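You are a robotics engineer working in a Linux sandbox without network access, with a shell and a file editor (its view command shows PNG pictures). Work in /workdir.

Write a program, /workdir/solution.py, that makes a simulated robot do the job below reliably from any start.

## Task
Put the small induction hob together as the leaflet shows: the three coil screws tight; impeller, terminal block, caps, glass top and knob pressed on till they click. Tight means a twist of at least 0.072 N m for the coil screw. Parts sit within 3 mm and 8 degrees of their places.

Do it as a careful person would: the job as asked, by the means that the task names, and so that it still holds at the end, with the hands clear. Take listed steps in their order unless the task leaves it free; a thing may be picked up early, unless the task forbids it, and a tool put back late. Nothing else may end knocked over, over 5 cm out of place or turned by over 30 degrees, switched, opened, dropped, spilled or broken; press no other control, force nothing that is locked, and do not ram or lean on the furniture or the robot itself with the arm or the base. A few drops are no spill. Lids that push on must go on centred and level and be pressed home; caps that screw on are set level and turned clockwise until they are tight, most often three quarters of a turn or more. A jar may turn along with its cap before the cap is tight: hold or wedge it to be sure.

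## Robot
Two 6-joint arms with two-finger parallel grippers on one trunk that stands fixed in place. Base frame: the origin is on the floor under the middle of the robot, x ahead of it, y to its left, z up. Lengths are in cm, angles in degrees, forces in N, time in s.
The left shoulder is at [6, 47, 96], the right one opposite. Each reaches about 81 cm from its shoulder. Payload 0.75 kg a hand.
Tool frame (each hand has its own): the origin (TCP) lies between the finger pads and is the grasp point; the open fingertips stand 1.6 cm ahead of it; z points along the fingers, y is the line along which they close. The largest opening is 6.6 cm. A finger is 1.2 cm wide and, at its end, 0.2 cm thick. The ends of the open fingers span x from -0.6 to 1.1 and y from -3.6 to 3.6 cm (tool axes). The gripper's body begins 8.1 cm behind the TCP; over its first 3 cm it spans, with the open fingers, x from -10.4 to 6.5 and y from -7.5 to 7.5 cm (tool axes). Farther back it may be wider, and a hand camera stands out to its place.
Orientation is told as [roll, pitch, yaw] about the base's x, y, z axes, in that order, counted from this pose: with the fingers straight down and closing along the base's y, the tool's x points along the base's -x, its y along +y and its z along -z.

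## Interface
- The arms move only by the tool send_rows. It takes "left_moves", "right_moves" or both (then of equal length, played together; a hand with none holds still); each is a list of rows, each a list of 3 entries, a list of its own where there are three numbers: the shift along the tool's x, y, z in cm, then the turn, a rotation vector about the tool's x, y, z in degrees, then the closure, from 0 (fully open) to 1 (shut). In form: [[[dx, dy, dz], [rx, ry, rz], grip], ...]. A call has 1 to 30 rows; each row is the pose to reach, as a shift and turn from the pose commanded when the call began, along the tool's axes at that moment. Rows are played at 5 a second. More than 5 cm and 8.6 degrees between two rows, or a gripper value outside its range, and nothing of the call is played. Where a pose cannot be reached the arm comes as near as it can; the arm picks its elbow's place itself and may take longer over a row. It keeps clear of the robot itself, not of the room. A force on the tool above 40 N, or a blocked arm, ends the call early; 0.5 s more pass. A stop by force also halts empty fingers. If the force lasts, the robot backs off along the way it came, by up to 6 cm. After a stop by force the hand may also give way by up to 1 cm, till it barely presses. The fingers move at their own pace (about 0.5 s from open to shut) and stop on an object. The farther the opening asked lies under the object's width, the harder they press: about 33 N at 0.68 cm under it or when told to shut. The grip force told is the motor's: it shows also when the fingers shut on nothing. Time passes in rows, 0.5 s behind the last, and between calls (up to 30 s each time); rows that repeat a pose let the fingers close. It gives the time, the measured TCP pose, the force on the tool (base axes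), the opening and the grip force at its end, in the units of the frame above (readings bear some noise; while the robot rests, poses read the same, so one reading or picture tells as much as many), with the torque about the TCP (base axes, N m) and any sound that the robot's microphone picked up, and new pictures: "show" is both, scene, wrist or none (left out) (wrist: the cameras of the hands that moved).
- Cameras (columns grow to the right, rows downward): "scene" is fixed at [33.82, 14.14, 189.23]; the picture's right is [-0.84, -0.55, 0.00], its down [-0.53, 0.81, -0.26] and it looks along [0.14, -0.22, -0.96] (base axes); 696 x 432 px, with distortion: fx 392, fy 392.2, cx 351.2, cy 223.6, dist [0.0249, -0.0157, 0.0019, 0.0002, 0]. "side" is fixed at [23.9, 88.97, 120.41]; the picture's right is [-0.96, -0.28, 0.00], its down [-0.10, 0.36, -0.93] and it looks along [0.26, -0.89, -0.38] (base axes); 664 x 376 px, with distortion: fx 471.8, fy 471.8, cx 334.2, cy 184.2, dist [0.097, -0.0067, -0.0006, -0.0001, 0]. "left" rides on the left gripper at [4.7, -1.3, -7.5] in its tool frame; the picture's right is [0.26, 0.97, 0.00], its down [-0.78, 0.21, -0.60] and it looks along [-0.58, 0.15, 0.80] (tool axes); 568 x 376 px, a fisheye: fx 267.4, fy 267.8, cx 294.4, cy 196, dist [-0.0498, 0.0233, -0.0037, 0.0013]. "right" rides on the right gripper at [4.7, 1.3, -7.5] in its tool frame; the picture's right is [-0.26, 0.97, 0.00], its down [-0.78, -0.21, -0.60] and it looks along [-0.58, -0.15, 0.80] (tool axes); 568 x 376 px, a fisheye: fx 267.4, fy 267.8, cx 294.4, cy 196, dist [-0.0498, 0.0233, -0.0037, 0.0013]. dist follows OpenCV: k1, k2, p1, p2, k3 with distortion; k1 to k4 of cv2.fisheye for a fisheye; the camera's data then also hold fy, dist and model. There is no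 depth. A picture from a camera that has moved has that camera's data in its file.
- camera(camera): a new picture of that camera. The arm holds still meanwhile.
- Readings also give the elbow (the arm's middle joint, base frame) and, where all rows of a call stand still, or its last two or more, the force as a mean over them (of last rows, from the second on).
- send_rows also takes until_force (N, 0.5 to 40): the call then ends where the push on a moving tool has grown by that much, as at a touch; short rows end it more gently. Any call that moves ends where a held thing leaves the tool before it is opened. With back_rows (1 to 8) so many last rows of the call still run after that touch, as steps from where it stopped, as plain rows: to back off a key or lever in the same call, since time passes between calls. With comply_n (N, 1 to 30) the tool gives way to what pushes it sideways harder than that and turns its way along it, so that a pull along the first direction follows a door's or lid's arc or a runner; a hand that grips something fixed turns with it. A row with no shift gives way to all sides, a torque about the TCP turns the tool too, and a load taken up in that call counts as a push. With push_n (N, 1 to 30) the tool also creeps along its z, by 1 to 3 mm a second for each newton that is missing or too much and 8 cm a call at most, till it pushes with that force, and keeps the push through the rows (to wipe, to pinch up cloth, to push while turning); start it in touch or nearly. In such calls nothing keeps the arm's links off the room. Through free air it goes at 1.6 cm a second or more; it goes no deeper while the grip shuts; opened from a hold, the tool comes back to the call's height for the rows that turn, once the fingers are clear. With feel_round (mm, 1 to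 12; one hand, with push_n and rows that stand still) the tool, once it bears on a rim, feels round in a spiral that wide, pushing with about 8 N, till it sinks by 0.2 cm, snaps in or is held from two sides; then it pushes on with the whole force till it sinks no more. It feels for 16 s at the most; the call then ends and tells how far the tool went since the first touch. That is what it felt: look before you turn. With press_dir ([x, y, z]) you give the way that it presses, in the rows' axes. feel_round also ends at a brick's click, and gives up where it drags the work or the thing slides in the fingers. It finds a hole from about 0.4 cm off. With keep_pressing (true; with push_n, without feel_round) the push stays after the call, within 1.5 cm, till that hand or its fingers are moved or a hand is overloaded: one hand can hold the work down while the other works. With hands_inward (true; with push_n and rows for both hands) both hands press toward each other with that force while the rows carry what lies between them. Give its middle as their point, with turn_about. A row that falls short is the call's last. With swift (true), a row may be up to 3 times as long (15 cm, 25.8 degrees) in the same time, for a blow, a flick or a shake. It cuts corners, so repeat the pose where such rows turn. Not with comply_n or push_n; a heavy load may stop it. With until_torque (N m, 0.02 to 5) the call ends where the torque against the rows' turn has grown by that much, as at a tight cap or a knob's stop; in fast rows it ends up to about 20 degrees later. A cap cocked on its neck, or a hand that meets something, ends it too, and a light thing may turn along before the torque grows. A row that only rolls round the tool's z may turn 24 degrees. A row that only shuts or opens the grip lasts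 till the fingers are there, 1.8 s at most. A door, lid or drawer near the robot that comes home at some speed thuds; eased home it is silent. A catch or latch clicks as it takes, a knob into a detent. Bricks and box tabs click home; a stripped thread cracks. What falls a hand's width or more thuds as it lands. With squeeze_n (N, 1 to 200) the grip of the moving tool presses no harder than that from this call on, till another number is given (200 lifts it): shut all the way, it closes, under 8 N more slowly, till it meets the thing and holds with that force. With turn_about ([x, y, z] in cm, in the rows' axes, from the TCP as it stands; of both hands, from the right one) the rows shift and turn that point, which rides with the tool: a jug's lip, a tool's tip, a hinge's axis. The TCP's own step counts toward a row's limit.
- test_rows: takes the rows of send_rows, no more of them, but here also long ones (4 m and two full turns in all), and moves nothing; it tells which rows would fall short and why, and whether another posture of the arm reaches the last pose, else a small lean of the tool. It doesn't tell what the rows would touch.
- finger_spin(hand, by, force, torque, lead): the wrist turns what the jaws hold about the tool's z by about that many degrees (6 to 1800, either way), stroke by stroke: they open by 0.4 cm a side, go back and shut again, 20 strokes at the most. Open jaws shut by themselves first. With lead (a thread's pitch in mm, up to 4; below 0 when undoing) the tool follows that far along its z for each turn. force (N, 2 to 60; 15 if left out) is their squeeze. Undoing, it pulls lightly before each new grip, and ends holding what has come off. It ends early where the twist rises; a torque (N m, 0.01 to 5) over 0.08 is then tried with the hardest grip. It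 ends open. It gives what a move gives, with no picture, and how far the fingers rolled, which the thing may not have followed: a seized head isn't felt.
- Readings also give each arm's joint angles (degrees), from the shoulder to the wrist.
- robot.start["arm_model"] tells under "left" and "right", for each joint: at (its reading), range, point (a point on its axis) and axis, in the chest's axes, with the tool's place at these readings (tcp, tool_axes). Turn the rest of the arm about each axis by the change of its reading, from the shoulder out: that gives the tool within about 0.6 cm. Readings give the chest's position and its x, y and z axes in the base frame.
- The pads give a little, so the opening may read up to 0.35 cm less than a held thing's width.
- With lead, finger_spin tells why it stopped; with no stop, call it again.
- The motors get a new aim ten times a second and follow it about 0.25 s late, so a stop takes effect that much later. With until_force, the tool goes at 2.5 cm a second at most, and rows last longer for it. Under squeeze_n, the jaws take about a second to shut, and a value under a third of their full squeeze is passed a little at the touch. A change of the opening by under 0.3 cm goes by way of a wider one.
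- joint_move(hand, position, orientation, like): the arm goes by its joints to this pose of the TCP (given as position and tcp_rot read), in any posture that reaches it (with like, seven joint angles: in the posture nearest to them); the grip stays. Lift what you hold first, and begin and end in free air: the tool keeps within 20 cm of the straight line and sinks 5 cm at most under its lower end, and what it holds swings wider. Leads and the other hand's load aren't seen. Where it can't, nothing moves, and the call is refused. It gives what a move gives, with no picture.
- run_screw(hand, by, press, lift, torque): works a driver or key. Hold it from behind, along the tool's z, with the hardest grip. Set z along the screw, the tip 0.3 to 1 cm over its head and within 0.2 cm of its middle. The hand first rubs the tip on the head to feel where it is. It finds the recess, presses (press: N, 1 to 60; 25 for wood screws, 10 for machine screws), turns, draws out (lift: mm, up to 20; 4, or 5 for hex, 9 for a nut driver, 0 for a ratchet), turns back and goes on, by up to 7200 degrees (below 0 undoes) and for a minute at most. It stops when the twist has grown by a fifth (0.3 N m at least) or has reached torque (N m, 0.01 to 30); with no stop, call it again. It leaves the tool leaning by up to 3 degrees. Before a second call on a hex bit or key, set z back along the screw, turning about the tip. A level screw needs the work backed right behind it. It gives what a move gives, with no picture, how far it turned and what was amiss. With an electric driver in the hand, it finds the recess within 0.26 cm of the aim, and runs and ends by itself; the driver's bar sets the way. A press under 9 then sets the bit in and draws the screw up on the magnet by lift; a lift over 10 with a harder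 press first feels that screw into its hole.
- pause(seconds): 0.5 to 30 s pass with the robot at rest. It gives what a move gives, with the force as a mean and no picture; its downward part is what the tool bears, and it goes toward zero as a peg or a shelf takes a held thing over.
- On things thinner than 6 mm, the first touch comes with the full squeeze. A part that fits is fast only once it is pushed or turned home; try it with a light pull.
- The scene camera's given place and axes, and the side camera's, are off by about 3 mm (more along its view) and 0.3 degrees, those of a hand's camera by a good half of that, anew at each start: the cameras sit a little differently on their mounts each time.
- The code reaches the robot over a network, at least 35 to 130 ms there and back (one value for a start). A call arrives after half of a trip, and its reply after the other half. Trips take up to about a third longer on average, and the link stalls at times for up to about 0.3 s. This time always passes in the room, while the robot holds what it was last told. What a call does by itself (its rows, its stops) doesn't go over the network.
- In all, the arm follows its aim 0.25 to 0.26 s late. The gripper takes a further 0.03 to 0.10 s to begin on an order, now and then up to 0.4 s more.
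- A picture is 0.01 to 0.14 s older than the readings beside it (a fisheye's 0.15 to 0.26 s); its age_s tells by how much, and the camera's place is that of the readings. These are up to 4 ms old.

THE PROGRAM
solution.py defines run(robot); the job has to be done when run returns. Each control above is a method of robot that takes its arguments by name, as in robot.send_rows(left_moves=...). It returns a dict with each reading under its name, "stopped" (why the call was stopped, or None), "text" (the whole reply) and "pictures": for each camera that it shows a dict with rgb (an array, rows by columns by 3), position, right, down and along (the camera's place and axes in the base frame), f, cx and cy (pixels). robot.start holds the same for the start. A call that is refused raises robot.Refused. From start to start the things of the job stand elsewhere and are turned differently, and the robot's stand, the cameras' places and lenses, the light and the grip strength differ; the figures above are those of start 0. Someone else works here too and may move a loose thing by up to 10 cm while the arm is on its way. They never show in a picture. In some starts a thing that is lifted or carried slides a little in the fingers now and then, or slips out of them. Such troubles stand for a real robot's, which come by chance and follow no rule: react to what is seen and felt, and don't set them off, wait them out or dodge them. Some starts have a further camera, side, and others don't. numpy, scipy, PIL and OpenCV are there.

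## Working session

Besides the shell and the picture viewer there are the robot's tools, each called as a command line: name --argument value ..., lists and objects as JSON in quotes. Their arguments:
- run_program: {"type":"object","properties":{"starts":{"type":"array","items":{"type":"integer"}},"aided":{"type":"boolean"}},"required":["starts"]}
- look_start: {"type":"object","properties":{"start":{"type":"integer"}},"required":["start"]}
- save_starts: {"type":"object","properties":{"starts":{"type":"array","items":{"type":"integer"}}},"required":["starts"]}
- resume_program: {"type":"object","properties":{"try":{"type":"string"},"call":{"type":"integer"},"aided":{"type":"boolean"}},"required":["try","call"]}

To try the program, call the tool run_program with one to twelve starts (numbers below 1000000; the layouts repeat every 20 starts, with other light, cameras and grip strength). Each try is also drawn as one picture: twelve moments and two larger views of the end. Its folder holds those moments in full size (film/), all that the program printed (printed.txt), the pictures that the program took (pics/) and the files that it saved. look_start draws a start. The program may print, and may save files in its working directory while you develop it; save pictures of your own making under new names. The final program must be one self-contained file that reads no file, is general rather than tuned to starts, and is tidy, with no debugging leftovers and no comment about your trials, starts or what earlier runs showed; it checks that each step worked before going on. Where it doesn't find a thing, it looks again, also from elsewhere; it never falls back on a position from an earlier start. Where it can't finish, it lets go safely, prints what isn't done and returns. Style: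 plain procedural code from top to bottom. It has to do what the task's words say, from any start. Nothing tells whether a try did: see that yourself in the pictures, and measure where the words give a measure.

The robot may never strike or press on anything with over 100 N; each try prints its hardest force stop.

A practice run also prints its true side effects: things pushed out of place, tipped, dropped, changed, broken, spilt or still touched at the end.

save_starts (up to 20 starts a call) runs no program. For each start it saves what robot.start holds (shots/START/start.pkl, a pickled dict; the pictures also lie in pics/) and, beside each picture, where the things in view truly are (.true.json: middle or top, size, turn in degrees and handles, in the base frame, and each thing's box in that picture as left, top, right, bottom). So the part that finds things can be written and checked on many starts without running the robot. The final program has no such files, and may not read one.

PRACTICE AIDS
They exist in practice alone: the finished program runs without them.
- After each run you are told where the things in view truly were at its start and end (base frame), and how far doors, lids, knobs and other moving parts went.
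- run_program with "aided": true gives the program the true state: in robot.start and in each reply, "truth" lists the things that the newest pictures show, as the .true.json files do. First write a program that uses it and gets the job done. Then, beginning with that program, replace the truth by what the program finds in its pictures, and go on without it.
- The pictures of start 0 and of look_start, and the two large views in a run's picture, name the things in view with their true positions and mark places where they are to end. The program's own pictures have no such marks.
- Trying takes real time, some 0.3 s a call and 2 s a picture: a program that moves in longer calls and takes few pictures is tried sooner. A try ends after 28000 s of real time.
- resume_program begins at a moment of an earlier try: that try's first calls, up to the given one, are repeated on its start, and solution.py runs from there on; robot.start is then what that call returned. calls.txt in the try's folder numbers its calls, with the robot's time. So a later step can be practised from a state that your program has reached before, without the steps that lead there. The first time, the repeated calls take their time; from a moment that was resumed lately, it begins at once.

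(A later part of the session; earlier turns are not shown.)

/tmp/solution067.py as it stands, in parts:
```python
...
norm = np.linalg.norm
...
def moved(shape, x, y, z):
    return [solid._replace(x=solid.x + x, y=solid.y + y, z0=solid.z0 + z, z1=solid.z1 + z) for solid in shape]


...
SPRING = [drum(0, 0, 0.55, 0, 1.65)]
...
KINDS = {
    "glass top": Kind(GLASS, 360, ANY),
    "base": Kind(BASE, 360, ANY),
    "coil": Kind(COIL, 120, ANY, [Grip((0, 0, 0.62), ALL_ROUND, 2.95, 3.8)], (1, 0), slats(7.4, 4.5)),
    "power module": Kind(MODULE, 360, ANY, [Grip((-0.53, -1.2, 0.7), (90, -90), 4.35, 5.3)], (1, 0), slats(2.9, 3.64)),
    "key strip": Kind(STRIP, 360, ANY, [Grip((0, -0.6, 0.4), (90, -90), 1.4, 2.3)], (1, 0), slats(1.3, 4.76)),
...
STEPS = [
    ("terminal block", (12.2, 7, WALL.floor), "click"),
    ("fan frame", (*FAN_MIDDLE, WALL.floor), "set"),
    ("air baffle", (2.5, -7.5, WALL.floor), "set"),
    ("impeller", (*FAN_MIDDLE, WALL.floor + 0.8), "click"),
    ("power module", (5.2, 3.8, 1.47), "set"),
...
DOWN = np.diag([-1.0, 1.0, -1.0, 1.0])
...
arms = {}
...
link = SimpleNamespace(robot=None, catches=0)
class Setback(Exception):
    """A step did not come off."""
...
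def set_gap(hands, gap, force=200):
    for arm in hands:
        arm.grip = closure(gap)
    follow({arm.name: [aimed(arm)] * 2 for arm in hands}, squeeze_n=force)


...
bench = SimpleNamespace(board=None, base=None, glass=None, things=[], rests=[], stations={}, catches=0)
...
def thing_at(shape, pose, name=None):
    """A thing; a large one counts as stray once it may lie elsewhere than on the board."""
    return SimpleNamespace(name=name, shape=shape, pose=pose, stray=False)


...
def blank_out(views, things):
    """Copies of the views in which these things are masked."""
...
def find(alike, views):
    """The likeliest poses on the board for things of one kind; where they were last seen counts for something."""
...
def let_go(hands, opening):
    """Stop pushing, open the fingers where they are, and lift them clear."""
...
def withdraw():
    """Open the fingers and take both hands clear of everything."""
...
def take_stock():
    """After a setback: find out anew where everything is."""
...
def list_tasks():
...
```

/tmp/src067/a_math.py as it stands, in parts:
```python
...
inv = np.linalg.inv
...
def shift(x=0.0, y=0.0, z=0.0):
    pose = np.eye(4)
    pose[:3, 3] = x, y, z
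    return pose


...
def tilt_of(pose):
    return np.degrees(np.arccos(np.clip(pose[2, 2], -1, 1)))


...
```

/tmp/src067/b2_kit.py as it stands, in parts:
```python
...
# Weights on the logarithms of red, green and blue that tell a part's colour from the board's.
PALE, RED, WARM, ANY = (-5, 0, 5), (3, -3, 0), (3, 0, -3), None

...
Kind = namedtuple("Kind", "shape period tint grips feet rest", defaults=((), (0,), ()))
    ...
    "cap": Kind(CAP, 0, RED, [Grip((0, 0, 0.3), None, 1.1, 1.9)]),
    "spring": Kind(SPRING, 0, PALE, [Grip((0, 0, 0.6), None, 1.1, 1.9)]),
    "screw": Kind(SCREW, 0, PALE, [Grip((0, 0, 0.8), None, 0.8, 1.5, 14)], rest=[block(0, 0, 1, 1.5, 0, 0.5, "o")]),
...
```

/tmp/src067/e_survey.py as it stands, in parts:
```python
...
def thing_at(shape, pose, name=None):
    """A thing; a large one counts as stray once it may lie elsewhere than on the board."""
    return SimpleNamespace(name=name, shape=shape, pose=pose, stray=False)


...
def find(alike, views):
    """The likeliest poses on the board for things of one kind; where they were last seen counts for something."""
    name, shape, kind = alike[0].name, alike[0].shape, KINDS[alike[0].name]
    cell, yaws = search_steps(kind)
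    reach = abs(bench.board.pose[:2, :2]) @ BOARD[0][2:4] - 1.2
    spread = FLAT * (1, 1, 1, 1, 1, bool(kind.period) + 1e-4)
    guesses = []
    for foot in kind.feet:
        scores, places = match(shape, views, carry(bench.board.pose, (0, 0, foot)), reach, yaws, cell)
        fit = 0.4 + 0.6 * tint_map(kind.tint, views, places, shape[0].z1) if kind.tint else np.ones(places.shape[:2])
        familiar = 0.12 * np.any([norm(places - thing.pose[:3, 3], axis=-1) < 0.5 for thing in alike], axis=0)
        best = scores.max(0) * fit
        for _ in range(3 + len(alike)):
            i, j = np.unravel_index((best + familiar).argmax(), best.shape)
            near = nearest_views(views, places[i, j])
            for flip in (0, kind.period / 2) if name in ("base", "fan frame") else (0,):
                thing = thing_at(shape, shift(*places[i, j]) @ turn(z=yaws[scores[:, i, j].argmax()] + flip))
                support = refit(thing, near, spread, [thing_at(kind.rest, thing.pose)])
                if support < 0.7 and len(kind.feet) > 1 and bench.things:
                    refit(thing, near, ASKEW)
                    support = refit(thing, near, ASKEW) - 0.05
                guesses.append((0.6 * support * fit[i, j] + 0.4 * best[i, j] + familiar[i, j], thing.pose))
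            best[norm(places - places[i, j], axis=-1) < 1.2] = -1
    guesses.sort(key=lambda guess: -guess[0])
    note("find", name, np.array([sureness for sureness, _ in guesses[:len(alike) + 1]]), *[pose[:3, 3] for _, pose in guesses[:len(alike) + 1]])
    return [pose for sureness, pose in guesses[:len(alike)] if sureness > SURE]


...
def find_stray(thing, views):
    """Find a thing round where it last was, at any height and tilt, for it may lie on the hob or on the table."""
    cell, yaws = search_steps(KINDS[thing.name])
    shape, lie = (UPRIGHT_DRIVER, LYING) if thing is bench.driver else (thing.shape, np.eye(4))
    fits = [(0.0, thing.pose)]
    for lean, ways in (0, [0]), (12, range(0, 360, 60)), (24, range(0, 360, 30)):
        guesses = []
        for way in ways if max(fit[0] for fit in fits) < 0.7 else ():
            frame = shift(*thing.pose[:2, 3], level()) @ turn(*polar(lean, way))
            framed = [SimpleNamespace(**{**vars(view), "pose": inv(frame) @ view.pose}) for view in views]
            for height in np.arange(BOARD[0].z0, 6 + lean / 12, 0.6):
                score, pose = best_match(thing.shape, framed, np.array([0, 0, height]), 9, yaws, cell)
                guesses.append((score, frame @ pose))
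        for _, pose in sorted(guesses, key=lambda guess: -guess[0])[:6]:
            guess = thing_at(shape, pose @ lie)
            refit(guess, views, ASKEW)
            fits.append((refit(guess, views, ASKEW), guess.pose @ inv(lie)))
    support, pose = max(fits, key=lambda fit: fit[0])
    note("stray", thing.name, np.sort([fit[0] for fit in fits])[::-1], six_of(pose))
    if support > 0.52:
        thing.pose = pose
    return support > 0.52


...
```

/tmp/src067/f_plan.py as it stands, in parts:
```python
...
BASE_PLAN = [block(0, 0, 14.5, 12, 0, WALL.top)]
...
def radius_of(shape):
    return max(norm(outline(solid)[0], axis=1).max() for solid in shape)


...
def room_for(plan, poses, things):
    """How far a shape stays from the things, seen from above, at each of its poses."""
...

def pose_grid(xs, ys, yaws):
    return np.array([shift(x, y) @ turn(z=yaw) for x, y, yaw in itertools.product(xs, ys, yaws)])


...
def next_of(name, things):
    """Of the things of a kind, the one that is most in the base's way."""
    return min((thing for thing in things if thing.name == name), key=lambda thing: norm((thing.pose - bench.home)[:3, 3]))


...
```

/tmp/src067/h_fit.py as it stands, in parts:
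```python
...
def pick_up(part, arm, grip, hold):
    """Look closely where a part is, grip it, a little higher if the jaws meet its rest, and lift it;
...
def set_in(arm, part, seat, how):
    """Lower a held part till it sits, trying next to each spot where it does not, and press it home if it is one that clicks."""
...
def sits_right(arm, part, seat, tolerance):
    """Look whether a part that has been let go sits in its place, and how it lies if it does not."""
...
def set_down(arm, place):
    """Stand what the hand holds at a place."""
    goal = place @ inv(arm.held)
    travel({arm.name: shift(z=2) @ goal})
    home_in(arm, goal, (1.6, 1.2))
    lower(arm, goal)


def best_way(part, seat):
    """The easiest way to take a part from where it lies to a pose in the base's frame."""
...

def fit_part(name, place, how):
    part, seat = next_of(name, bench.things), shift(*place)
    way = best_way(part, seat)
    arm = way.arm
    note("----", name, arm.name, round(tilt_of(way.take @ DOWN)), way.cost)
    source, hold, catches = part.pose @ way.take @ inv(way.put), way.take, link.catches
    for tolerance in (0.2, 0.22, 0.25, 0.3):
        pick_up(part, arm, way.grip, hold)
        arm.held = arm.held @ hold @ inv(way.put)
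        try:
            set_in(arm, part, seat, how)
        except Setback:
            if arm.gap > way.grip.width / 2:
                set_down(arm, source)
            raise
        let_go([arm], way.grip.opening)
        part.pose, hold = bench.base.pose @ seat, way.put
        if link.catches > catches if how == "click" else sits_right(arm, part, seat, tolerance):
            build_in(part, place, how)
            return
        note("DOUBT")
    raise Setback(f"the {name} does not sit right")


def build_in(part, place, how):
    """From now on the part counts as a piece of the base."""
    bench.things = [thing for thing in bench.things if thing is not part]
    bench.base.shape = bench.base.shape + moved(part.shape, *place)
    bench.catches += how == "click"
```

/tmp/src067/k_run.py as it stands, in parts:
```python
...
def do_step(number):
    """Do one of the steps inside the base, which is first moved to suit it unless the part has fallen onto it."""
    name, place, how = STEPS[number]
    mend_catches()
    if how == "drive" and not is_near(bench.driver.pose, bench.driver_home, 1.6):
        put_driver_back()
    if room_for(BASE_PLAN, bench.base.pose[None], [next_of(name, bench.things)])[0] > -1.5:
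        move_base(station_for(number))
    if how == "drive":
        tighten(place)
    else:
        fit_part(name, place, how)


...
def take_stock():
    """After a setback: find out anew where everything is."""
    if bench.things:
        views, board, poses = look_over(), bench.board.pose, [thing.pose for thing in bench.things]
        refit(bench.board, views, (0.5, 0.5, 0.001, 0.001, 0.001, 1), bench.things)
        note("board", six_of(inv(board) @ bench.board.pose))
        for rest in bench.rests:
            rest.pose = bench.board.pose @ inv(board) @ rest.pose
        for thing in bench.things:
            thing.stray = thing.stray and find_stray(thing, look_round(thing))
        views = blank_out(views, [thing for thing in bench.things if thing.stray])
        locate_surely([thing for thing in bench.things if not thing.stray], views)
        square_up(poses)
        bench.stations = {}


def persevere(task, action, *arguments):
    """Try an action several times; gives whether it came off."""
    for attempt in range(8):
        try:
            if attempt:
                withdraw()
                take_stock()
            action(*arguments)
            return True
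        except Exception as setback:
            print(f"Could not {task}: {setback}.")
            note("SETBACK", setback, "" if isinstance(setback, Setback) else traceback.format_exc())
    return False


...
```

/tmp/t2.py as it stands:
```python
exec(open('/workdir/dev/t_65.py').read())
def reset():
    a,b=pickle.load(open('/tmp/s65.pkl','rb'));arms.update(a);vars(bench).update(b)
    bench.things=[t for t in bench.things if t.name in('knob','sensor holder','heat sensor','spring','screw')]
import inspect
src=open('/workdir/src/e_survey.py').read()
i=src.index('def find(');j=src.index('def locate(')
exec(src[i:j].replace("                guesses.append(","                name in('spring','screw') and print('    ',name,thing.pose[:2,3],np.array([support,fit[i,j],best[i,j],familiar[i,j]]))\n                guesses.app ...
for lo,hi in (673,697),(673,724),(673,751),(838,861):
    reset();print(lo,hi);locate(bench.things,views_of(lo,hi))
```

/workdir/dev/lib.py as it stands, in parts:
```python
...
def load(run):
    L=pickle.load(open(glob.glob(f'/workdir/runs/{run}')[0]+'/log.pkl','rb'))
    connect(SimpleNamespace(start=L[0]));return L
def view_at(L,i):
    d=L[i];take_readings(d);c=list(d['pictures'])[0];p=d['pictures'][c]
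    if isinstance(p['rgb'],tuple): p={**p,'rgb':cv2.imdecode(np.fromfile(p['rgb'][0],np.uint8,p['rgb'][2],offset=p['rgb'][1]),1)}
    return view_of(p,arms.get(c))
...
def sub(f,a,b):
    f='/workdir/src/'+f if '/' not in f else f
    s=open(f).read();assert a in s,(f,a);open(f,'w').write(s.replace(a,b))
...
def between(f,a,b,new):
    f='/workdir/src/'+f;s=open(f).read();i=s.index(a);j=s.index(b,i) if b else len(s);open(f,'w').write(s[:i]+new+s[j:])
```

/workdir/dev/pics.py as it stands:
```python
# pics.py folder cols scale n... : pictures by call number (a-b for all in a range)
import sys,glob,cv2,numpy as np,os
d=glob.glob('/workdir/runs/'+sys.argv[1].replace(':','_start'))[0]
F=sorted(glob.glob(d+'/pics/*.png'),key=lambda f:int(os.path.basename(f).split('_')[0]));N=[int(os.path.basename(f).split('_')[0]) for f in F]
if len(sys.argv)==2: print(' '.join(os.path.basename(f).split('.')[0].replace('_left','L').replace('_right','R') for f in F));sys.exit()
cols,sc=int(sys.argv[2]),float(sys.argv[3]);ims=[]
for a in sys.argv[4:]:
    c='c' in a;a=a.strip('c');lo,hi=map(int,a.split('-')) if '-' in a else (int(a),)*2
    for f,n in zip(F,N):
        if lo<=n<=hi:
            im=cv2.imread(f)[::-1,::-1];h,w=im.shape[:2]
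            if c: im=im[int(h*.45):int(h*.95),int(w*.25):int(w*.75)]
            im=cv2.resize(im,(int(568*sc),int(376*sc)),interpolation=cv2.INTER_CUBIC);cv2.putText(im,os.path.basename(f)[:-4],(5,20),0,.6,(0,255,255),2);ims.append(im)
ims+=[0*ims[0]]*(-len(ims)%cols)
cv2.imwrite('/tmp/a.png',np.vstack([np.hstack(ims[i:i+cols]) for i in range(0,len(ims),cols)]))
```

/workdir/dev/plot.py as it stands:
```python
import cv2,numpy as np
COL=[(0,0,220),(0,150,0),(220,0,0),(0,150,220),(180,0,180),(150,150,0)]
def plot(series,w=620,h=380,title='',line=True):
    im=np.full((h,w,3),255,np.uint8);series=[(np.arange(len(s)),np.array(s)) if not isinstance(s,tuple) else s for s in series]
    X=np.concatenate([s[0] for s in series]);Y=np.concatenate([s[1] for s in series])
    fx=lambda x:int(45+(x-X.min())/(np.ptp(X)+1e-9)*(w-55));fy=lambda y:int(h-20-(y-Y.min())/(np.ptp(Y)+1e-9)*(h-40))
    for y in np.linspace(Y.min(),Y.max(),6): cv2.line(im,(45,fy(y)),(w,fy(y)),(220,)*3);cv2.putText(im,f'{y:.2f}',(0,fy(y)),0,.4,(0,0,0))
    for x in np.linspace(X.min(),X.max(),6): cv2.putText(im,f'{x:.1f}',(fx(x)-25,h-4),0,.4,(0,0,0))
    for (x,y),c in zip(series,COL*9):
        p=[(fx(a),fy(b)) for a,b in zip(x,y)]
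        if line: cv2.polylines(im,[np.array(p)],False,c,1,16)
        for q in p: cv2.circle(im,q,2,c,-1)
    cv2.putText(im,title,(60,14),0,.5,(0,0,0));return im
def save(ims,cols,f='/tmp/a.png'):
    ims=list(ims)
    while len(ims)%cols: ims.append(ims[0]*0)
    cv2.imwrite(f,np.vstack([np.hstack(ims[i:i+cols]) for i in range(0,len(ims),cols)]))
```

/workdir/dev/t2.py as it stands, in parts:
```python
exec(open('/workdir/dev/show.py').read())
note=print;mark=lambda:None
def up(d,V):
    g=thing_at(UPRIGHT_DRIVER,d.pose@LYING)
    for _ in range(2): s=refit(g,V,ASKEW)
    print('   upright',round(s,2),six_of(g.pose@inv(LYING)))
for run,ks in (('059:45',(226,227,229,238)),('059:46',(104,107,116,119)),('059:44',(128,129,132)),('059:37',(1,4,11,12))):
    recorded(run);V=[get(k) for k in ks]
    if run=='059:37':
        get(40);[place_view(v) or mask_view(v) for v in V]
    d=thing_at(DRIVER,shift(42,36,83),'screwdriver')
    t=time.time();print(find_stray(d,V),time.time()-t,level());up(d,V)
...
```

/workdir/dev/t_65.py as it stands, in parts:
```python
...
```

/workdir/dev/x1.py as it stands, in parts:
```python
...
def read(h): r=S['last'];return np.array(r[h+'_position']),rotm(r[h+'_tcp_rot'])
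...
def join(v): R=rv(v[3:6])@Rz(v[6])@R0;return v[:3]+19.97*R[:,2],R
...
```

```bash
cd /workdir && python - <<'E'
s=open('/tmp/t2.py').read()
s=s.replace("if t.name in('knob',","if t.name in('glass top','base','coil','screwdriver','knob',").replace("import inspect","    for n,p,_ in STEPS[:10]: bench.base.shape=bench.base.shape+moved(KINDS[n].shape,*p)\nimport inspect")
open('/tmp/t2.py','w').write(s)
E
time python /tmp/t2.py; nproc; grep -h "find \(spring\|screw \)" runs/06[56]_*/notes.txt | cut -d' ' -f5-10 | sed 's/\].*/]/' | sort | awk '{printf "%s | ", $0}'
```

```text
673 697
find glass top [0.79 0.71] [59.31 36.95 75.16] [59.32 36.95 75.16]
find base [0.64 0.56] [54.05 -0.93 75.13] [54.04 -0.93 75.13]
find coil [0.82 0.63] [ 64.19 -25.27  76.14] [ 64.19 -25.27  76.14]
find screwdriver [0.74 0.4 ] [39.82 38.38 75.15] [38.25 35.2  75.15]
find knob [0.93 0.39] [ 40.67 -38.79  75.14] [ 40.81 -32.57  75.15]
find sensor holder [0.9  0.56] [ 52.69 -43.29  75.14] [ 40.71 -32.33  75.14]
find heat sensor [0.94 0.36] [ 40.71 -32.32  75.24] [ 40.46 -25.54  75.24]
     spring [ 52.72 -38.83] [0.68 0.84 0.47 0.12]
     spring [ 40.76 -21.31] [0.42 1.   0.39 0.  ]
     spring [ 40.8  -25.19] [0.39 1.   0.35 0.  ]
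     spring [ 40.7  -17.25] [0.35 1.   0.31 0.  ]
     spring [ 56.61 -40.82] [0.76 0.54 0.24 0.  ]
find spring [0.65 0.41 0.38] [ 52.72 -38.83  75.14] [ 40.76 -21.31  75.14] [ 40.8  -25.19  75.15]
     screw [ 40.64 -25.24] [0.75 1.   0.49 0.12]
     screw [ 40.68 -17.36] [0.67 1.   0.31 0.12]
     screw [ 56.6  -40.76] [0.5  0.64 0.27 0.  ]
     screw [40.71 -6.91] [0.41 0.64 0.22 0.  ]
     screw [63.35 13.4 ] [0.43 1.   0.21 0.  ]
     screw [ 51.94 -15.72] [0.07 1.   0.19 0.  ]
find screw [0.77 0.65 0.34 0.3 ] [ 40.64 -25.24  75.15] [ 40.68 -17.36  75.15] [63.35 13.4  75.15] [ 56.6  -40.76  75.15]
673 724
find glass top [0.8  0.72] [59.31 36.94 75.17] [59.31 36.94 75.17]
find base [0.64 0.56] [54.03 -0.92 75.14] [54.04 -0.93 75.13]
find coil [0.83 0.61] [ 64.18 -25.27  76.14] [ 64.18 -25.27  76.14]
find screwdriver [0.74 0.42] [39.8  38.35 75.15] [38.22 35.23 75.15]
find knob [0.9  0.42] [ 40.67 -38.79  75.14] [ 40.84 -32.56  75.15]
find sensor holder [0.93 0.56] [ 52.71 -43.27  75.14] [ 40.69 -32.31  75.14]
find heat sensor [0.94 0.34] [ 40.71 -32.33  75.24] [ 40.39 -25.52  75.24]
     spring [ 52.74 -38.84] [0.7  0.96 0.57 0.12]
     spring [ 40.75 -21.36] [0.44 1.   0.41 0.  ]
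     spring [ 56.61 -40.84] [0.77 0.8  0.39 0.  ]
     spring [ 40.83 -17.18] [0.35 1.   0.37 0.  ]
     spring [ 40.84 -25.27] [0.4  1.   0.36 0.  ]
find spring [0.75 0.52 0.43] [ 52.74 -38.84  75.14] [ 56.61 -40.84  75.14] [ 40.75 -21.36  75.15]
     screw [ 40.65 -21.29] [0.7  1.   0.51 0.12]
     screw [ 40.66 -25.27] [0.75 1.   0.46 0.12]
     screw [ 40.7  -17.34] [0.73 1.   0.42 0.12]
     screw [63.5  23.78] [0.01 1.   0.22 0.  ]
     screw [63.35 13.4 ] [0.43 1.   0.21 0.  ]
     screw [64.39 24.64] [0.14 1.   0.19 0.  ]
find screw [0.76 0.75 0.72 0.34] [ 40.66 -25.27  75.15] [ 40.65 -21.29  75.15] [ 40.7  -17.34  75.15] [63.35 13.4  75.15]
673 751
find glass top [0.8  0.72] [59.33 36.95 75.16] [59.34 36.95 75.16]
find base [0.64 0.54] [54.02 -0.89 75.16] [54.02 -0.9  75.15]
find coil [0.83 0.61] [ 64.17 -25.27  76.16] [ 64.16 -25.27  76.17]
find screwdriver [0.74 0.4 ] [39.81 38.35 75.15] [38.24 35.2  75.14]
find knob [0.9  0.44] [ 40.67 -38.8   75.14] [ 40.83 -32.59  75.15]
find sensor holder [0.93 0.59] [ 52.71 -43.27  75.14] [ 40.7  -32.32  75.14]
find heat sensor [0.96 0.34] [ 40.71 -32.33  75.25] [ 52.54 -38.73  75.25]
     spring [ 52.72 -38.85] [0.75 1.   0.6  0.12]
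     spring [ 56.64 -40.85] [0.74 0.76 0.39 0.  ]
     spring [ 40.71 -21.34] [0.41 1.   0.36 0.  ]
     spring [ 40.79 -17.17] [0.33 1.   0.35 0.  ]
     spring [ 40.84 -25.57] [0.38 1.   0.34 0.  ]
find spring [0.81 0.49 0.39] [ 52.72 -38.85  75.14] [ 56.64 -40.85  75.14] [ 40.71 -21.34  75.15]
     screw [ 40.63 -21.32] [0.68 1.   0.5  0.12]
     screw [ 40.67 -25.3 ] [0.77 1.   0.44 0.12]
     screw [ 40.66 -17.34] [0.74 1.   0.39 0.12]
     screw [64.39 24.77] [0.18 1.   0.19 0.  ]
     screw [ 52.2  -38.51] [0.   1.   0.18 0.  ]
     screw [41.52 41.14] [0.   1.   0.18 0.  ]
find screw [0.75 0.73 0.72 0.18] [ 40.67 -25.3   75.15] [ 40.63 -21.32  75.15] [ 40.66 -17.34  75.15] [64.39 24.77 75.15]
838 861
find glass top [0.79 0.71] [59.3  36.95 75.16] [59.3  36.95 75.16]
find base [0.64 0.57] [54.03 -0.92 75.13] [54.03 -0.91 75.15]
find coil [0.83 0.63] [ 64.18 -25.26  76.15] [ 64.17 -25.26  76.15]
find screwdriver [0.76 0.42] [39.81 38.39 75.15] [38.22 35.5  75.15]
find knob [0.94 0.42] [ 40.63 -38.77  75.14] [ 40.74 -32.52  75.15]
find sensor holder [0.9  0.56] [ 52.68 -43.26  75.14] [ 40.7  -32.28  75.14]
find heat sensor [0.94 0.36] [ 40.7  -32.28  75.24] [ 40.36 -25.45  75.25]
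     spring [ 52.69 -38.78] [0.73 0.81 0.44 0.12]
     spring [ 40.7  -17.17] [0.38 1.   0.35 0.  ]
     spring [ 40.86 -25.36] [0.36 1.   0.32 0.  ]
     spring [39.97 32.73] [0.29 1.   0.28 0.  ]
     spring [ 56.62 -40.8 ] [0.71 0.55 0.26 0.  ]
find spring [0.65 0.37 0.34] [ 52.69 -38.78  75.14] [ 40.7  -17.17  75.15] [ 40.86 -25.36  75.15]
     screw [ 40.67 -25.27] [0.7  1.   0.51 0.12]
     screw [ 40.62 -17.24] [0.71 0.82 0.39 0.12]
     screw [ 40.95 -21.53] [0.55 1.   0.31 0.12]
     screw [ 56.64 -40.75] [0.56 0.63 0.34 0.  ]
     screw [ 52.08 -15.75] [0.01 1.   0.22 0.  ]
     screw [69.71 -4.68] [0.08 1.   0.2  0.  ]
find screw [0.74 0.63 0.58 0.35] [ 40.67 -25.27  75.15] [ 40.62 -17.24  75.15] [ 40.95 -21.53  75.15] [ 56.64 -40.75  75.15]
2
screw [0.58 0.58 0.57 0.28] | screw [0.59 0.57 0.56 0.17] | screw [0.59 0.57 0.57 0.21] | screw [0.59 0.58 0.54 0.09] | screw [0.6 0.59 0.58 0.27] | screw [0.63 0.61 0.61 0.25] | screw [0.65 0.62 0.61 0.35] | screw [0.65 0.62 0.62 0.11] | screw [0.66 0.59 0.57 0.33] | screw [0.66 0.63 0.62 0.16] | screw [0.67 0.65 0.58 0.45] | screw [0.68 0.67 0.62 0.31] | screw [0.72 0.68 0.65 0.34] | screw [0.72 0.69 0.57 0.17] | screw [0.73 0.64 0.63 0.28] | screw [0.73 0.72 0.7 0.29] | screw [0.74 0.66 0.65 0.3 ] | screw [0.74 0.68 0.65 0.19] | screw [0.74 0.73 0.69 0.18] | screw [0.75 0.67 0.62 0.2 ] | screw [0.75 0.71 0.66 0.18] | screw [0.75 0.73 0.71 0.23] | screw [0.75 0.75 0.74 0.31] | screw [0.76 0.74 0.72 0.24] | screw [0.76 0.75 0.74 0.28] | screw [0.77 0.67 0.66 0.21] | screw [0.77 0.72 0.71 0.49] | screw [0.77 0.74 0.72 0.36] | screw [0.77 0.76 0.73 0.28] | screw [0.78 0.73 0.68 0.15] | spring [0.6 0.54 0.39] | spring [0.61 0.6 0.36] | spring [0.63 0.59 0.41] | spring [0.65 0.61 0.39] | spring [0.65 0.64 0.41] | spring [0.67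 0.67 0.36] | spring [0.67 0.67 0.42] | spring [0.69 0.66 0.42] | spring [0.69 0.67 0.42] | spring [0.69 0.69 0.42] | spring [0.72 0.66 0.45] | spring [0.72 0.69 0.4 ] | spring [0.72 0.71 0.47] | spring [0.74 0.69 0.41] | spring [0.74 0.69 0.48] | spring [0.75 0.58 0.45] | spring [0.76 0.72 0.42] | spring [0.76 0.72 0.44] | spring [0.77 0.74 0.46] | spring [0.78 0.71 0.45] | spring [0.81 0.74 0.41] | spring [0.81 0.79 0.41] | spring [0.83 0.79 0.46] | spring [0.85 0.8 0.42] | 
real	1m34.658s
user	1m57.513s
sys	0m3.111s
```

```bash
cd /workdir && cat > /tmp/t3.py <<'E'
exec(open('/workdir/dev/lib.py').read())
import os
R=[]
def note(*a): R.append(a)
for d in sorted(glob.glob('/workdir/runs/%s_*'%sys.argv[1])):
    if not os.path.exists(d+'/state_t1.pkl') or not os.path.exists(d+'/log.pkl'): continue
    L=pickle.load(open(d+'/log.pkl','rb'));VW=pickle.load(open(d+'/views.pkl','rb'))
    n,a,b=pickle.load(open(d+'/state_t1.pkl','rb'));arms.update(a);vars(bench).update(b)
    for l in L:
        for p in l['pictures'].values(): p['rgb']=(d+'/rgb.bin',*p['rgb'][1:])
    try: V=[view_at(L,v['i']) for v in VW[1:7]+VW[13:19]]
    except Exception as e: print(d,e);continue
    V=blank_out(V,[t for t in bench.things if t.name not in('spring','screw')])
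    S=[t for t in bench.things if t.name=='spring'];out=[]
    for k in (1,2,3):
        KINDS['spring']=KINDS['spring']._replace(tint=(-5*k,0,5*k))
        find([thing_at(SPRING,np.eye(4),'spring')]*2,V)
        ok=[min(norm(p-t.pose[:3,3]) for t in S)<.4 for p in R[-1][3:]]
        out.append(f"{R[-1][2]} {''.join('+' if o else '-' for o in ok)}")
    print(d[-11:],*out,flush=True)
E
(OMP_NUM_THREADS=1 python /tmp/t3.py 066 > /tmp/o1 & OMP_NUM_THREADS=1 python /tmp/t3.py 059 > /tmp/o2; wait); cat /tmp/o1 /tmp/o2
```

```text
066_start47 [0.68 0.67 0.44] ++- [0.68 0.67 0.44] ++- [0.68 0.67 0.44] ++-
066_start48 [0.66 0.61 0.42] ++- [0.66 0.61 0.42] ++- [0.66 0.61 0.45] ++-
066_start49 [0.62 0.6  0.43] ++- [0.62 0.6  0.43] ++- [0.62 0.6  0.43] ++-
066_start50 [0.64 0.63 0.42] ++- [0.64 0.63 0.42] ++- [0.64 0.63 0.42] ++-
066_start51 [0.73 0.69 0.44] ++- [0.73 0.69 0.44] ++- [0.73 0.69 0.44] ++-
066_start52 [0.58 0.56 0.48] ++- [0.58 0.56 0.48] ++- [0.58 0.56 0.48] ++-
066_start53 [0.69 0.67 0.42] ++- [0.69 0.67 0.42] ++- [0.69 0.67 0.42] ++-
066_start54 [0.61 0.57 0.43] ++- [0.61 0.57 0.43] ++- [0.61 0.57 0.43] ++-
066_start55 [0.62 0.6  0.47] ++- [0.62 0.6  0.47] ++- [0.62 0.6  0.47] ++-
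066_start56 [0.69 0.67 0.44] ++- [0.69 0.67 0.44] ++- [0.69 0.67 0.44] ++-
066_start57 [0.68 0.63 0.43] ++- [0.68 0.63 0.43] ++- [0.68 0.63 0.43] ++-
066_start58 [0.71 0.7  0.48] ++- [0.71 0.7  0.48] ++- [0.71 0.7  0.48] ++-
059_start37 [0.68 0.64 0.49] ++- [0.68 0.64 0.49] ++- [0.68 0.64 0.49] ++-
059_start38 [0.65 0.58 0.46] ++- [0.65 0.58 0.46] ++- [0.65 0.58 0.46] ++-
059_start39 [0.64 0.6  0.42] ++- [0.64 0.6  0.42] ++- [0.64 0.6  0.42] ++-
059_start40 [0.73 0.46 0.41] +-- [0.74 0.54 0.46] ++- [0.74 0.67 0.46] ++-
059_start41 [0.69 0.65 0.41] ++- [0.69 0.65 0.41] ++- [0.69 0.65 0.41] ++-
059_start42 [0.63 0.61 0.45] ++- [0.63 0.61 0.45] ++- [0.63 0.61 0.45] ++-
059_start43 [0.68 0.61 0.42] ++- [0.7  0.69 0.49] ++- [0.7  0.69 0.49] ++-
059_start44 [0.74 0.68 0.42] ++- [0.74 0.68 0.42] ++- [0.74 0.68 0.42] ++-
059_start45 [0.63 0.61 0.52] ++- [0.63 0.61 0.52] ++- [0.63 0.61 0.52] ++-
059_start46 [0.65 0.59 0.42] ++- [0.65 0.59 0.42] ++- [0.65 0.59 0.42] ++-
```

```bash
cd /workdir && cat runs/067_start67/printed.txt | uniq -c; python dev/pics.py 067:67 | tr ' ' '\n' | tail -n +120 | awk '{printf "%s ", $0}'; echo; for s in 47 48 50 53 55 56 57 58; do echo "== $s"; grep -h " driver \|SETBACK\|rolled" runs/066_start$s/notes.txt | cut -d' ' -f4- | cut -c1-90 | grep -B9 shifted | head -22; done | head -90
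```

```text
     10 Could not tighten a screw: the screwdriver has shifted in the hand.
      1 The hob is put together.
992L 996L 1007L 1020L 1033L 1046L 1058L 1072L 1086L 1096L 1109L 1111L 1113L 1115L 1117L 1119L 1122R 1124R 1126R 1128R 1130R 1132R 1135L 1157L 1172L 1176L 1194L 1208L 1219L 1221L 1246L 1250L 1262L 1273L 1285L 1287L 1289L 1291L 1293L 1295L 1298R 1300R 1302R 1304R 1306R 1308R 1311L 1335L 1339L 1349L 1361L 1363L 1365L 1367L 1369L 1371L 1374R 1376R 1379R 1381R 1383R 1385R 1388L 1409L 1413L 1426L 1438L 1449L 1462L 1477L 1491L 1503L 1518L 1531L 1541L 1553L 1555L 1557L 1559L 1561L 1563L 1566R 1568R 1570R 1572R 1574R 1576R 1580L 1603L 1607L 1626L 1640L 1651L 1664L 1676L 1693L 1703L 1715L 1717L 1719L 1721L 1723L 1725L 1728R 1730R 1732R 1734R 1736R 1738R 1741L 1764L 1768L 1783L 1798L 1808L 1811L 1812R 1835L 1836R 1855L 1877L 1881L 1894L 1906L 1916L 1929L 1931L 1933L 1935L 1937L 1939L 1942R 1944R 1946R 1948R 1950R 1952R 1955L 1978L 1982L 1992L 2004L 2007L 2009L 2011L 2013L 2015L 2018R 2020R 2022R 2024R 2026R 2028R 2031L 2054L 2070L 2074L 2089L 2104L 2119L 2133L 2145L 2155L 2167L 2169L 2171L 2173L 2175L 2177L 2180R 2182R 2184R 2186R 2188R 2190R 2193L 2217L 2221L 2236L 2251L 2261L 2273L 2275L 2277L 2279L 2281L 2283L 2286R 2288R 2290R 2292R 2294R 2296R 2299L 2324L 2328L 2344L 2360L 2370L 2382L 2384L 2386L 2388L 2390L 2392L 2395R 2397R 2399R 2401R 2403R 2405R 2408L 2432L 2447L 2451L 2465L 2477L 2487L 2490L 2491R 2510L 2511R 2532R 2545R 2547R 2566R 2569R 2581R 2583R 2597R 2600L 2625L 2628L 2629R 2651L 2652R 2668L 2669R 2691L 2711L 2712R 2714L 2715R 2733L 2734R 2736L 2737R 2761R 2772R 2774R 2792L 2816L 
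== 47
== 48
== 50
== 53
driver 0.8 [-0.21 -0.06 7.25] [-0.31 0.01 0.06] 3.22
driver 0.82 [0.02 0.11 7.58] [-0.31 0.04 0.39] 3.26
driver 0.74 [0.03 0.11 7.59] [-0.32 0.03 0.4 ] 3.26
rolled False False 149.13 [0.07 0.05 4.62] [-1. 0.5 9.8]
driver 0.78 [ 0.16 -0.01 7.03] [-0.38 0.01 -0.15] 3.17
rolled False False 148.63 [ 0.27 -0.07 4.6 ] [-1.6 1.4 6.2]
driver 0.74 [ 0.29 -0.33 6.58] [-0.45 0.02 -0.58] 3.01
rolled False False 148.38 [ 0.14 -0.04 4.54] [-3.8 1.1 8. ]
driver 0.75 [ 0.21 -0.09 6.26] [-0.43 0.02 -0.91] 2.92
SETBACK the screwdriver has shifted in the hand 
== 55
driver 0.75 [-0.12 -0.13 7.96] [-0.16 0.02 0.77] 3.29
rolled False False 151.17 [-0.03 0.07 4.18] [-1.5 0.6 2.9]
driver 0.78 [-0.24 -0.16 7.94] [-0.16 0.02 0.75] 3.29
rolled False False 151.58 [-0.54 -0.41 4.25] [-10.6 4.5 -0.5]
driver 0.79 [-0.21 -0.15 7.99] [-0.17 0.02 0.79] 3.29
rolled False False 151.41 [-0.06 0.11 4.06] [0. 0.2 4.7]
driver 0.74 [-0.27 -0.14 7.89] [-0.14 0.02 0.7 ] 3.29
rolled False True -80.52 [ 0.02 -0.07 4.14] [-6.5 3.9 -2.2]
driver 0.74 [-1.32 -0.18 8.08] [-0.44 0.01 0.94] 3.29
SETBACK the screwdriver has shifted in the hand 
== 56
driver 0.61 [-0.22 -0.03 7.57] [-0.33 0.01 0.37] 3.24
rolled False False 148.27 [-0.17 0.09 4.26] [-5.9 4.7 2.4]
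driver 0.66 [-0.18 0.01 7.56] [-0.33 0.01 0.36] 3.24
rolled False False 147.87 [-0.02 0.03 4.17] [ 1.9 -2.1 6.8]
driver 0.65 [-0.34 -0.03 7.54] [-0.32 0.01 0.34] 3.24
rolled False True -22.24 [ 0.13 -0.12 4.21] [-1. 0.5 -0.3]
driver 0.66 [-0.4 -0.07 7.56] [-0.34 0. 0.36] 3.24
rolled True False -21.52 [ 0.15 -0.18 4.21] [-0.5 0. 0.9]
driver 0.65 [-1.38 -0.06 7.77] [-0.66 0.01 0.6 ] 3.24
SETBACK the screwdriver has shifted in the hand 
--
driver 0.67 [-0.26 -0.17 7.56] [-0.39 0.02 0.36] 3.22
rolled False True -44.9 [ 0.1 -0.08 4.06] [ 0.9 -0.6 2.2]
driver 0.7 [-0.42 -0.17 7.53] [-0.37 0.02 0.33] 3.22
rolled True True -32.76 [ 0.15 -0.03 4.07] [ 0.4 -0.9 0.3]
driver 0.69 [-0.47 -0.18 7.43] [-0.31 0.02 0.23] 3.22
driver 0.73 [-0.29 -0.05 7.59] [-0.24 0.06 0.39] 3.27
driver 0.68 [-0.29 -0.08 7.64] [-0.26 0.06 0.44] 3.27
rolled False False 148.17 [-0.12 0.04 4.55] [-4.9 3.5 0.5]
driver 0.59 [-3.56 -0.1 6.44] [-0.18 0. 0.09] 3.27
SETBACK the screwdriver has shifted in the hand 
driver 0.72 [-0.45 0.02 7.62] [-0.28 0.06 0.42] 3.29
== 57
== 58
```

```bash
cd /workdir && python - <<'E'
exec(open('dev/lib.py').read())
sub('b2_kit.py',"PALE, RED, WARM, ANY = (-5, 0, 5), (3, -3, 0), (3, 0, -3), None","PALE, WIRY, RED, WARM, ANY = (-5, 0, 5), (-15, 0, 15), (3, -3, 0), (3, 0, -3), None")
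sub('b2_kit.py','Kind(SPRING, 0, PALE','Kind(SPRING, 0, WIRY')
sub('e_survey.py','''"""The likeliest poses on the board for things of one kind; where they were last seen counts for something."""''','''"""The likeliest poses on the board for things of one kind; what was last seen at a place counts for or against it."""''')
sub('e_survey.py','''        familiar = 0.12 * np.any([norm(places - thing.pose[:3, 3], axis=-1) < 0.5 for thing in alike], axis=0)
''','''        familiar = sum((norm(places - thing.pose[:3, 3], axis=-1) < 0.5) * (0.12 if thing.name == name else -0.12)
                       for thing in bench.things or alike)
''')
sub('e_survey.py','"""A thing; a large one counts as stray once it may lie elsewhere than on the board."""','"""A thing; it counts as stray once it may lie elsewhere than on the board."""')
sub('e_survey.py','''    fits = [(0.0, thing.pose)]
''','''    fits, reach = [(0.0, thing.pose)], min(2 * radius_of(thing.shape), 9)
''')
sub('e_survey.py','np.array([0, 0, height]), 9, yaws, cell)','np.array([0, 0, height]), reach, yaws, cell)')
sub('f_plan.py','''def pose_grid(''','''def in_base(thing):
    """Whether a loose thing was last seen or held within the base's walls."""
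    return thing is not bench.base and room_for(BASE_PLAN, bench.base.pose[None], [thing])[0] < -1.5


def pose_grid(''')
sub('k_run.py','''    if room_for(BASE_PLAN, bench.base.pose[None], [next_of(name, bench.things)])[0] > -1.5:''','''    if not in_base(next_of(name, bench.things)):''')
sub('k_run.py','unless the part has fallen onto it.','unless the part already lies in it.')
sub('k_run.py','thing.stray = thing.stray and find_stray','thing.stray = (thing.stray or in_base(thing)) and find_stray')
sub('k_run.py','for attempt in range(8):','for attempt in range(12):')
between('h_fit.py','def fit_part(','def build_in(','''def fit_part(name, place, how):
    """Take a part to its place, and take it up from there again for as long as it does not sit right."""
    part, seat = next_of(name, bench.things), shift(*place)
    way = best_way(part, seat)
    arm = way.arm
    note("----", name, arm.name, round(tilt_of(way.take @ DOWN)), way.cost)
    source, catches = part.pose @ way.take @ inv(way.put), link.catches
    pick_up(part, arm, way.grip, way.take)
    arm.held = arm.held @ way.take @ inv(way.put)
    for tolerance in (0.2, 0.22, 0.25, 0.3, 0.3):
        try:
            if arm.held is not None:
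                set_in(arm, part, seat, how)
        except Setback:
            if arm.gap > way.grip.width / 2:
                set_down(arm, source)
            raise
        let_go([arm], way.grip.opening)
        part.pose = bench.base.pose @ seat
        if link.catches > catches if how == "click" else sits_right(arm, part, seat, tolerance):
            build_in(part, place, how)
            return
        note("DOUBT")
        if tolerance < 0.3:
            with contextlib.suppress(Setback):
                pick_up(part, arm, way.grip, way.put)
    raise Setback(f"the {name} does not sit right")


''')
sub('h_fit.py','(0.2, 0.22, 0.25, 0.3, 0.3)','(0.2, 0.22, 0.25, 0.3)')
E
head -22 src/a_math.py; grep -c SETBACK runs/066_start5[5678]/notes.txt; grep "STATE t1[01] \|STATE t9 " runs/066_start5[5678]/notes.txt
```

```text
import functools
import itertools
from collections import namedtuple
from types import SimpleNamespace

import cv2
import numpy as np
from scipy.optimize import least_squares
from scipy.spatial.distance import cdist
from scipy.spatial.transform import Rotation

# ----------------------------------------------------------------------------
# Poses (4 x 4 matrices; centimetres and degrees throughout)
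# ----------------------------------------------------------------------------

inv = np.linalg.inv
norm = np.linalg.norm


def shift(x=0.0, y=0.0, z=0.0):
    pose = np.eye(4)
    pose[:3, 3] = x, y, z
runs/066_start55/notes.txt:2
runs/066_start56/notes.txt:5
runs/066_start57/notes.txt:1
runs/066_start58/notes.txt:1
runs/066_start55/notes.txt:676 c449 v62 STATE t9 06:52:25 cpu 69
runs/066_start55/notes.txt:715 c482 v65 STATE t10 06:52:59 cpu 70
runs/066_start55/notes.txt:822 c559 v72 STATE t11 06:54:59 cpu 74
runs/066_start56/notes.txt:778 c486 v75 STATE t9 06:53:38 cpu 89
runs/066_start56/notes.txt:815 c516 v78 STATE t10 06:54:11 cpu 89
runs/066_start56/notes.txt:921 c591 v85 STATE t11 06:56:11 cpu 93
runs/066_start57/notes.txt:767 c500 v79 STATE t9 06:54:24 cpu 90
runs/066_start57/notes.txt:803 c531 v82 STATE t10 06:54:52 cpu 91
runs/066_start57/notes.txt:904 c606 v89 STATE t11 06:56:48 cpu 94
runs/066_start58/notes.txt:694 c455 v64 STATE t9 06:52:45 cpu 69
runs/066_start58/notes.txt:731 c487 v67 STATE t10 06:53:16 cpu 70
runs/066_start58/notes.txt:834 c562 v74 STATE t11 06:55:08 cpu 73
```

```bash
cd /workdir && python - <<'E'
exec(open('dev/lib.py').read())
between('h_fit.py','def fit_part(','def build_in(','''def fit_part(name, place, how):
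    """Take a part to its place; while it does not sit right, take it up there again or, failing that, look once more."""
    part, seat = next_of(name, bench.things), shift(*place)
    way = best_way(part, seat)
    arm = way.arm
    note("----", name, arm.name, round(tilt_of(way.take @ DOWN)), way.cost)
    source, hold, catches = part.pose @ way.take @ inv(way.put), way.take, link.catches
    for tolerance in (0.2, 0.22, 0.25, 0.3):
        try:
            pick_up(part, arm, way.grip, hold)
            arm.held = arm.held @ hold @ inv(way.put)
            set_in(arm, part, seat, how)
        except Setback:
            if arm.held is not None and arm.gap > way.grip.width / 2:
                set_down(arm, source)
            if arm.held is not None or hold is way.take:
                raise
        let_go([arm], way.grip.opening)
        part.pose, hold = bench.base.pose @ seat, way.put
        if link.catches > catches if how == "click" else sits_right(arm, part, seat, tolerance):
            build_in(part, place, how)
            return
        note("DOUBT")
    raise Setback(f"the {name} does not sit right")


''')
E
cat > dev/x13.py <<'E'
RESUME='/workdir/runs/066_start58/state_t11.pkl'
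FAULT=[None]
_sits,_pick,_press=sits_right,pick_up,press
def sits_right(arm,part,seat,tol):
    r=_sits(arm,part,seat,tol)
    if FAULT[0]=='unseen': FAULT[0]=None;raise Setback('test unseen')
    if FAULT[0]=='doubt': FAULT[0]='miss';return False
    return r
def pick_up(part,arm,grip,hold):
    if FAULT[0]=='miss': FAULT[0]=None;grip=grip._replace(width=grip.width+.3)
    _pick(part,arm,grip,hold)
def press(arm,catches):
    if FAULT[0]=='lose' and link.catches<=catches:
        FAULT[0]=None;held=arm.held;p=arm.pose@held;let_go([arm],arm.gap+.8);set_gap([arm],0);arm.held=inv(arm.pose)@p;raise Setback('test lose')
    _press(arm,catches)
def main():
    T=list_tasks()
    for i,f in (11,'lose'),(12,'unseen'),(14,'unseen'),(15,'doubt'),(16,'unseen'),(21,'unseen'),(22,'unseen'):
        FAULT[0]=f;note('TEST',i,f)
        ok=False
        for attempt in range(3):
            try:
                if attempt: withdraw();take_stock()
                T[i][1](*T[i][2:]);ok=True;break
            except Exception as e: print(T[i][0],e);note('SETBACK',e,'' if isinstance(e,Setback) else traceback.format_exc())
        if not ok: return withdraw()
    print('DONE')
E
./mk.sh x13
```

```text
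2395 solution.py
```

resume_program --try "066_start58" --call 562

```text
start 58: the program ran to its end; ended at 1801 s after 606 calls; force stops 0; side effects: none; picture: runs/069_start58/film.png
truly, at the start (base frame, cm): cooling fan frame middle [69.8, -41.5, 76.0], turned -90.0 degrees; green power module middle [49.8, -23.5, 77.1], turned -90.0 degrees; key and display strip middle [39.8, -1.5, 78.1], turned -90.0 degrees; touch key spring middle [52.8, -34.5, 76.0], turned -90.0 degrees; touch key spring middle [52.8, -39.0, 76.0], turned -90.0 degrees; air baffle middle [46.8, -41.5, 76.3], turned -90.0 degrees; induction coil middle [65.4, -25.5, 76.8], turned -90.0 degrees; sensor holder middle [52.8, -43.5, 75.9], turned -90.0 degrees; heat sensor middle [40.8, -32.5, 76.0], turned -90.0 degrees; fan impeller middle [60.3, -41.5, 75.9], turned -90.0 degrees; red retaining cap middle [39.8, 15.0, 75.8], turned -90.0 degrees; red retaining cap middle [39.8, 19.4, 75.8], turned -90.0 degrees; red retaining cap middle [39.8, 23.8, 75.8], turned -90.0 degrees; red retaining cap middle [39.8, 28.2, 75.8], turned -90.0 degrees; mains terminal block middle [46.8, -34.0, 76.0], turned -90.0 degrees; coil screw middle [40.8, -17.5, 75.8], turned -90.0 degrees
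truly, at the end (base frame, cm): cooling fan frame middle [46.8, -13.8, 77.2], turned 180.0 degrees; green power module middle [58.1, -9.8, 77.6], turned 180.0 degrees; key and display strip middle [54.3, 7.2, 81.1], turned 180.0 degrees; touch key spring middle [59.7, 7.2, 80.2], turned 120.0 degrees; touch key spring middle [52.8, -39.0, 76.0], turned -90.0 degrees; air baffle middle [46.8, -7.1, 77.5], turned 180.0 degrees; induction coil middle [54.3, -8.1, 79.4], turned 180.0 degrees; sensor holder middle [52.8, -43.5, 75.9], turned -90.0 degrees; heat sensor middle [40.8, -32.5, 76.0], turned -90.0 degrees; fan impeller middle [46.8, -13.8, 77.9], turned -45.0 degrees; red retaining cap middle [62.0, 7.2, 80.0], turned -167.0 degrees; red retaining cap middle [46.6, 7.2, 80.0], turned 119.0 degrees; red retaining cap middle [52.4, -12.6, 77.5], turned 89.0 degrees; red retaining cap middle [63.8, -7.0, 77.5], turned 104.0 degrees; mains terminal block middle [61.2, -16.8, 77.3], turned 180.0 degrees; coil screw middle [61.2, -3.1, 79.4], turned 101.0 degrees
fit the cap test lose
fit the spring test unseen
fit the coil test unseen
fit the screw test unseen
fit the screw stopped in row 1 (right hand): the held thing left the tool; the commanded pose is now the measured one
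fit the screw stopped in row 1 (right hand): the held thing left the tool; the commanded pose is now the measured one
```

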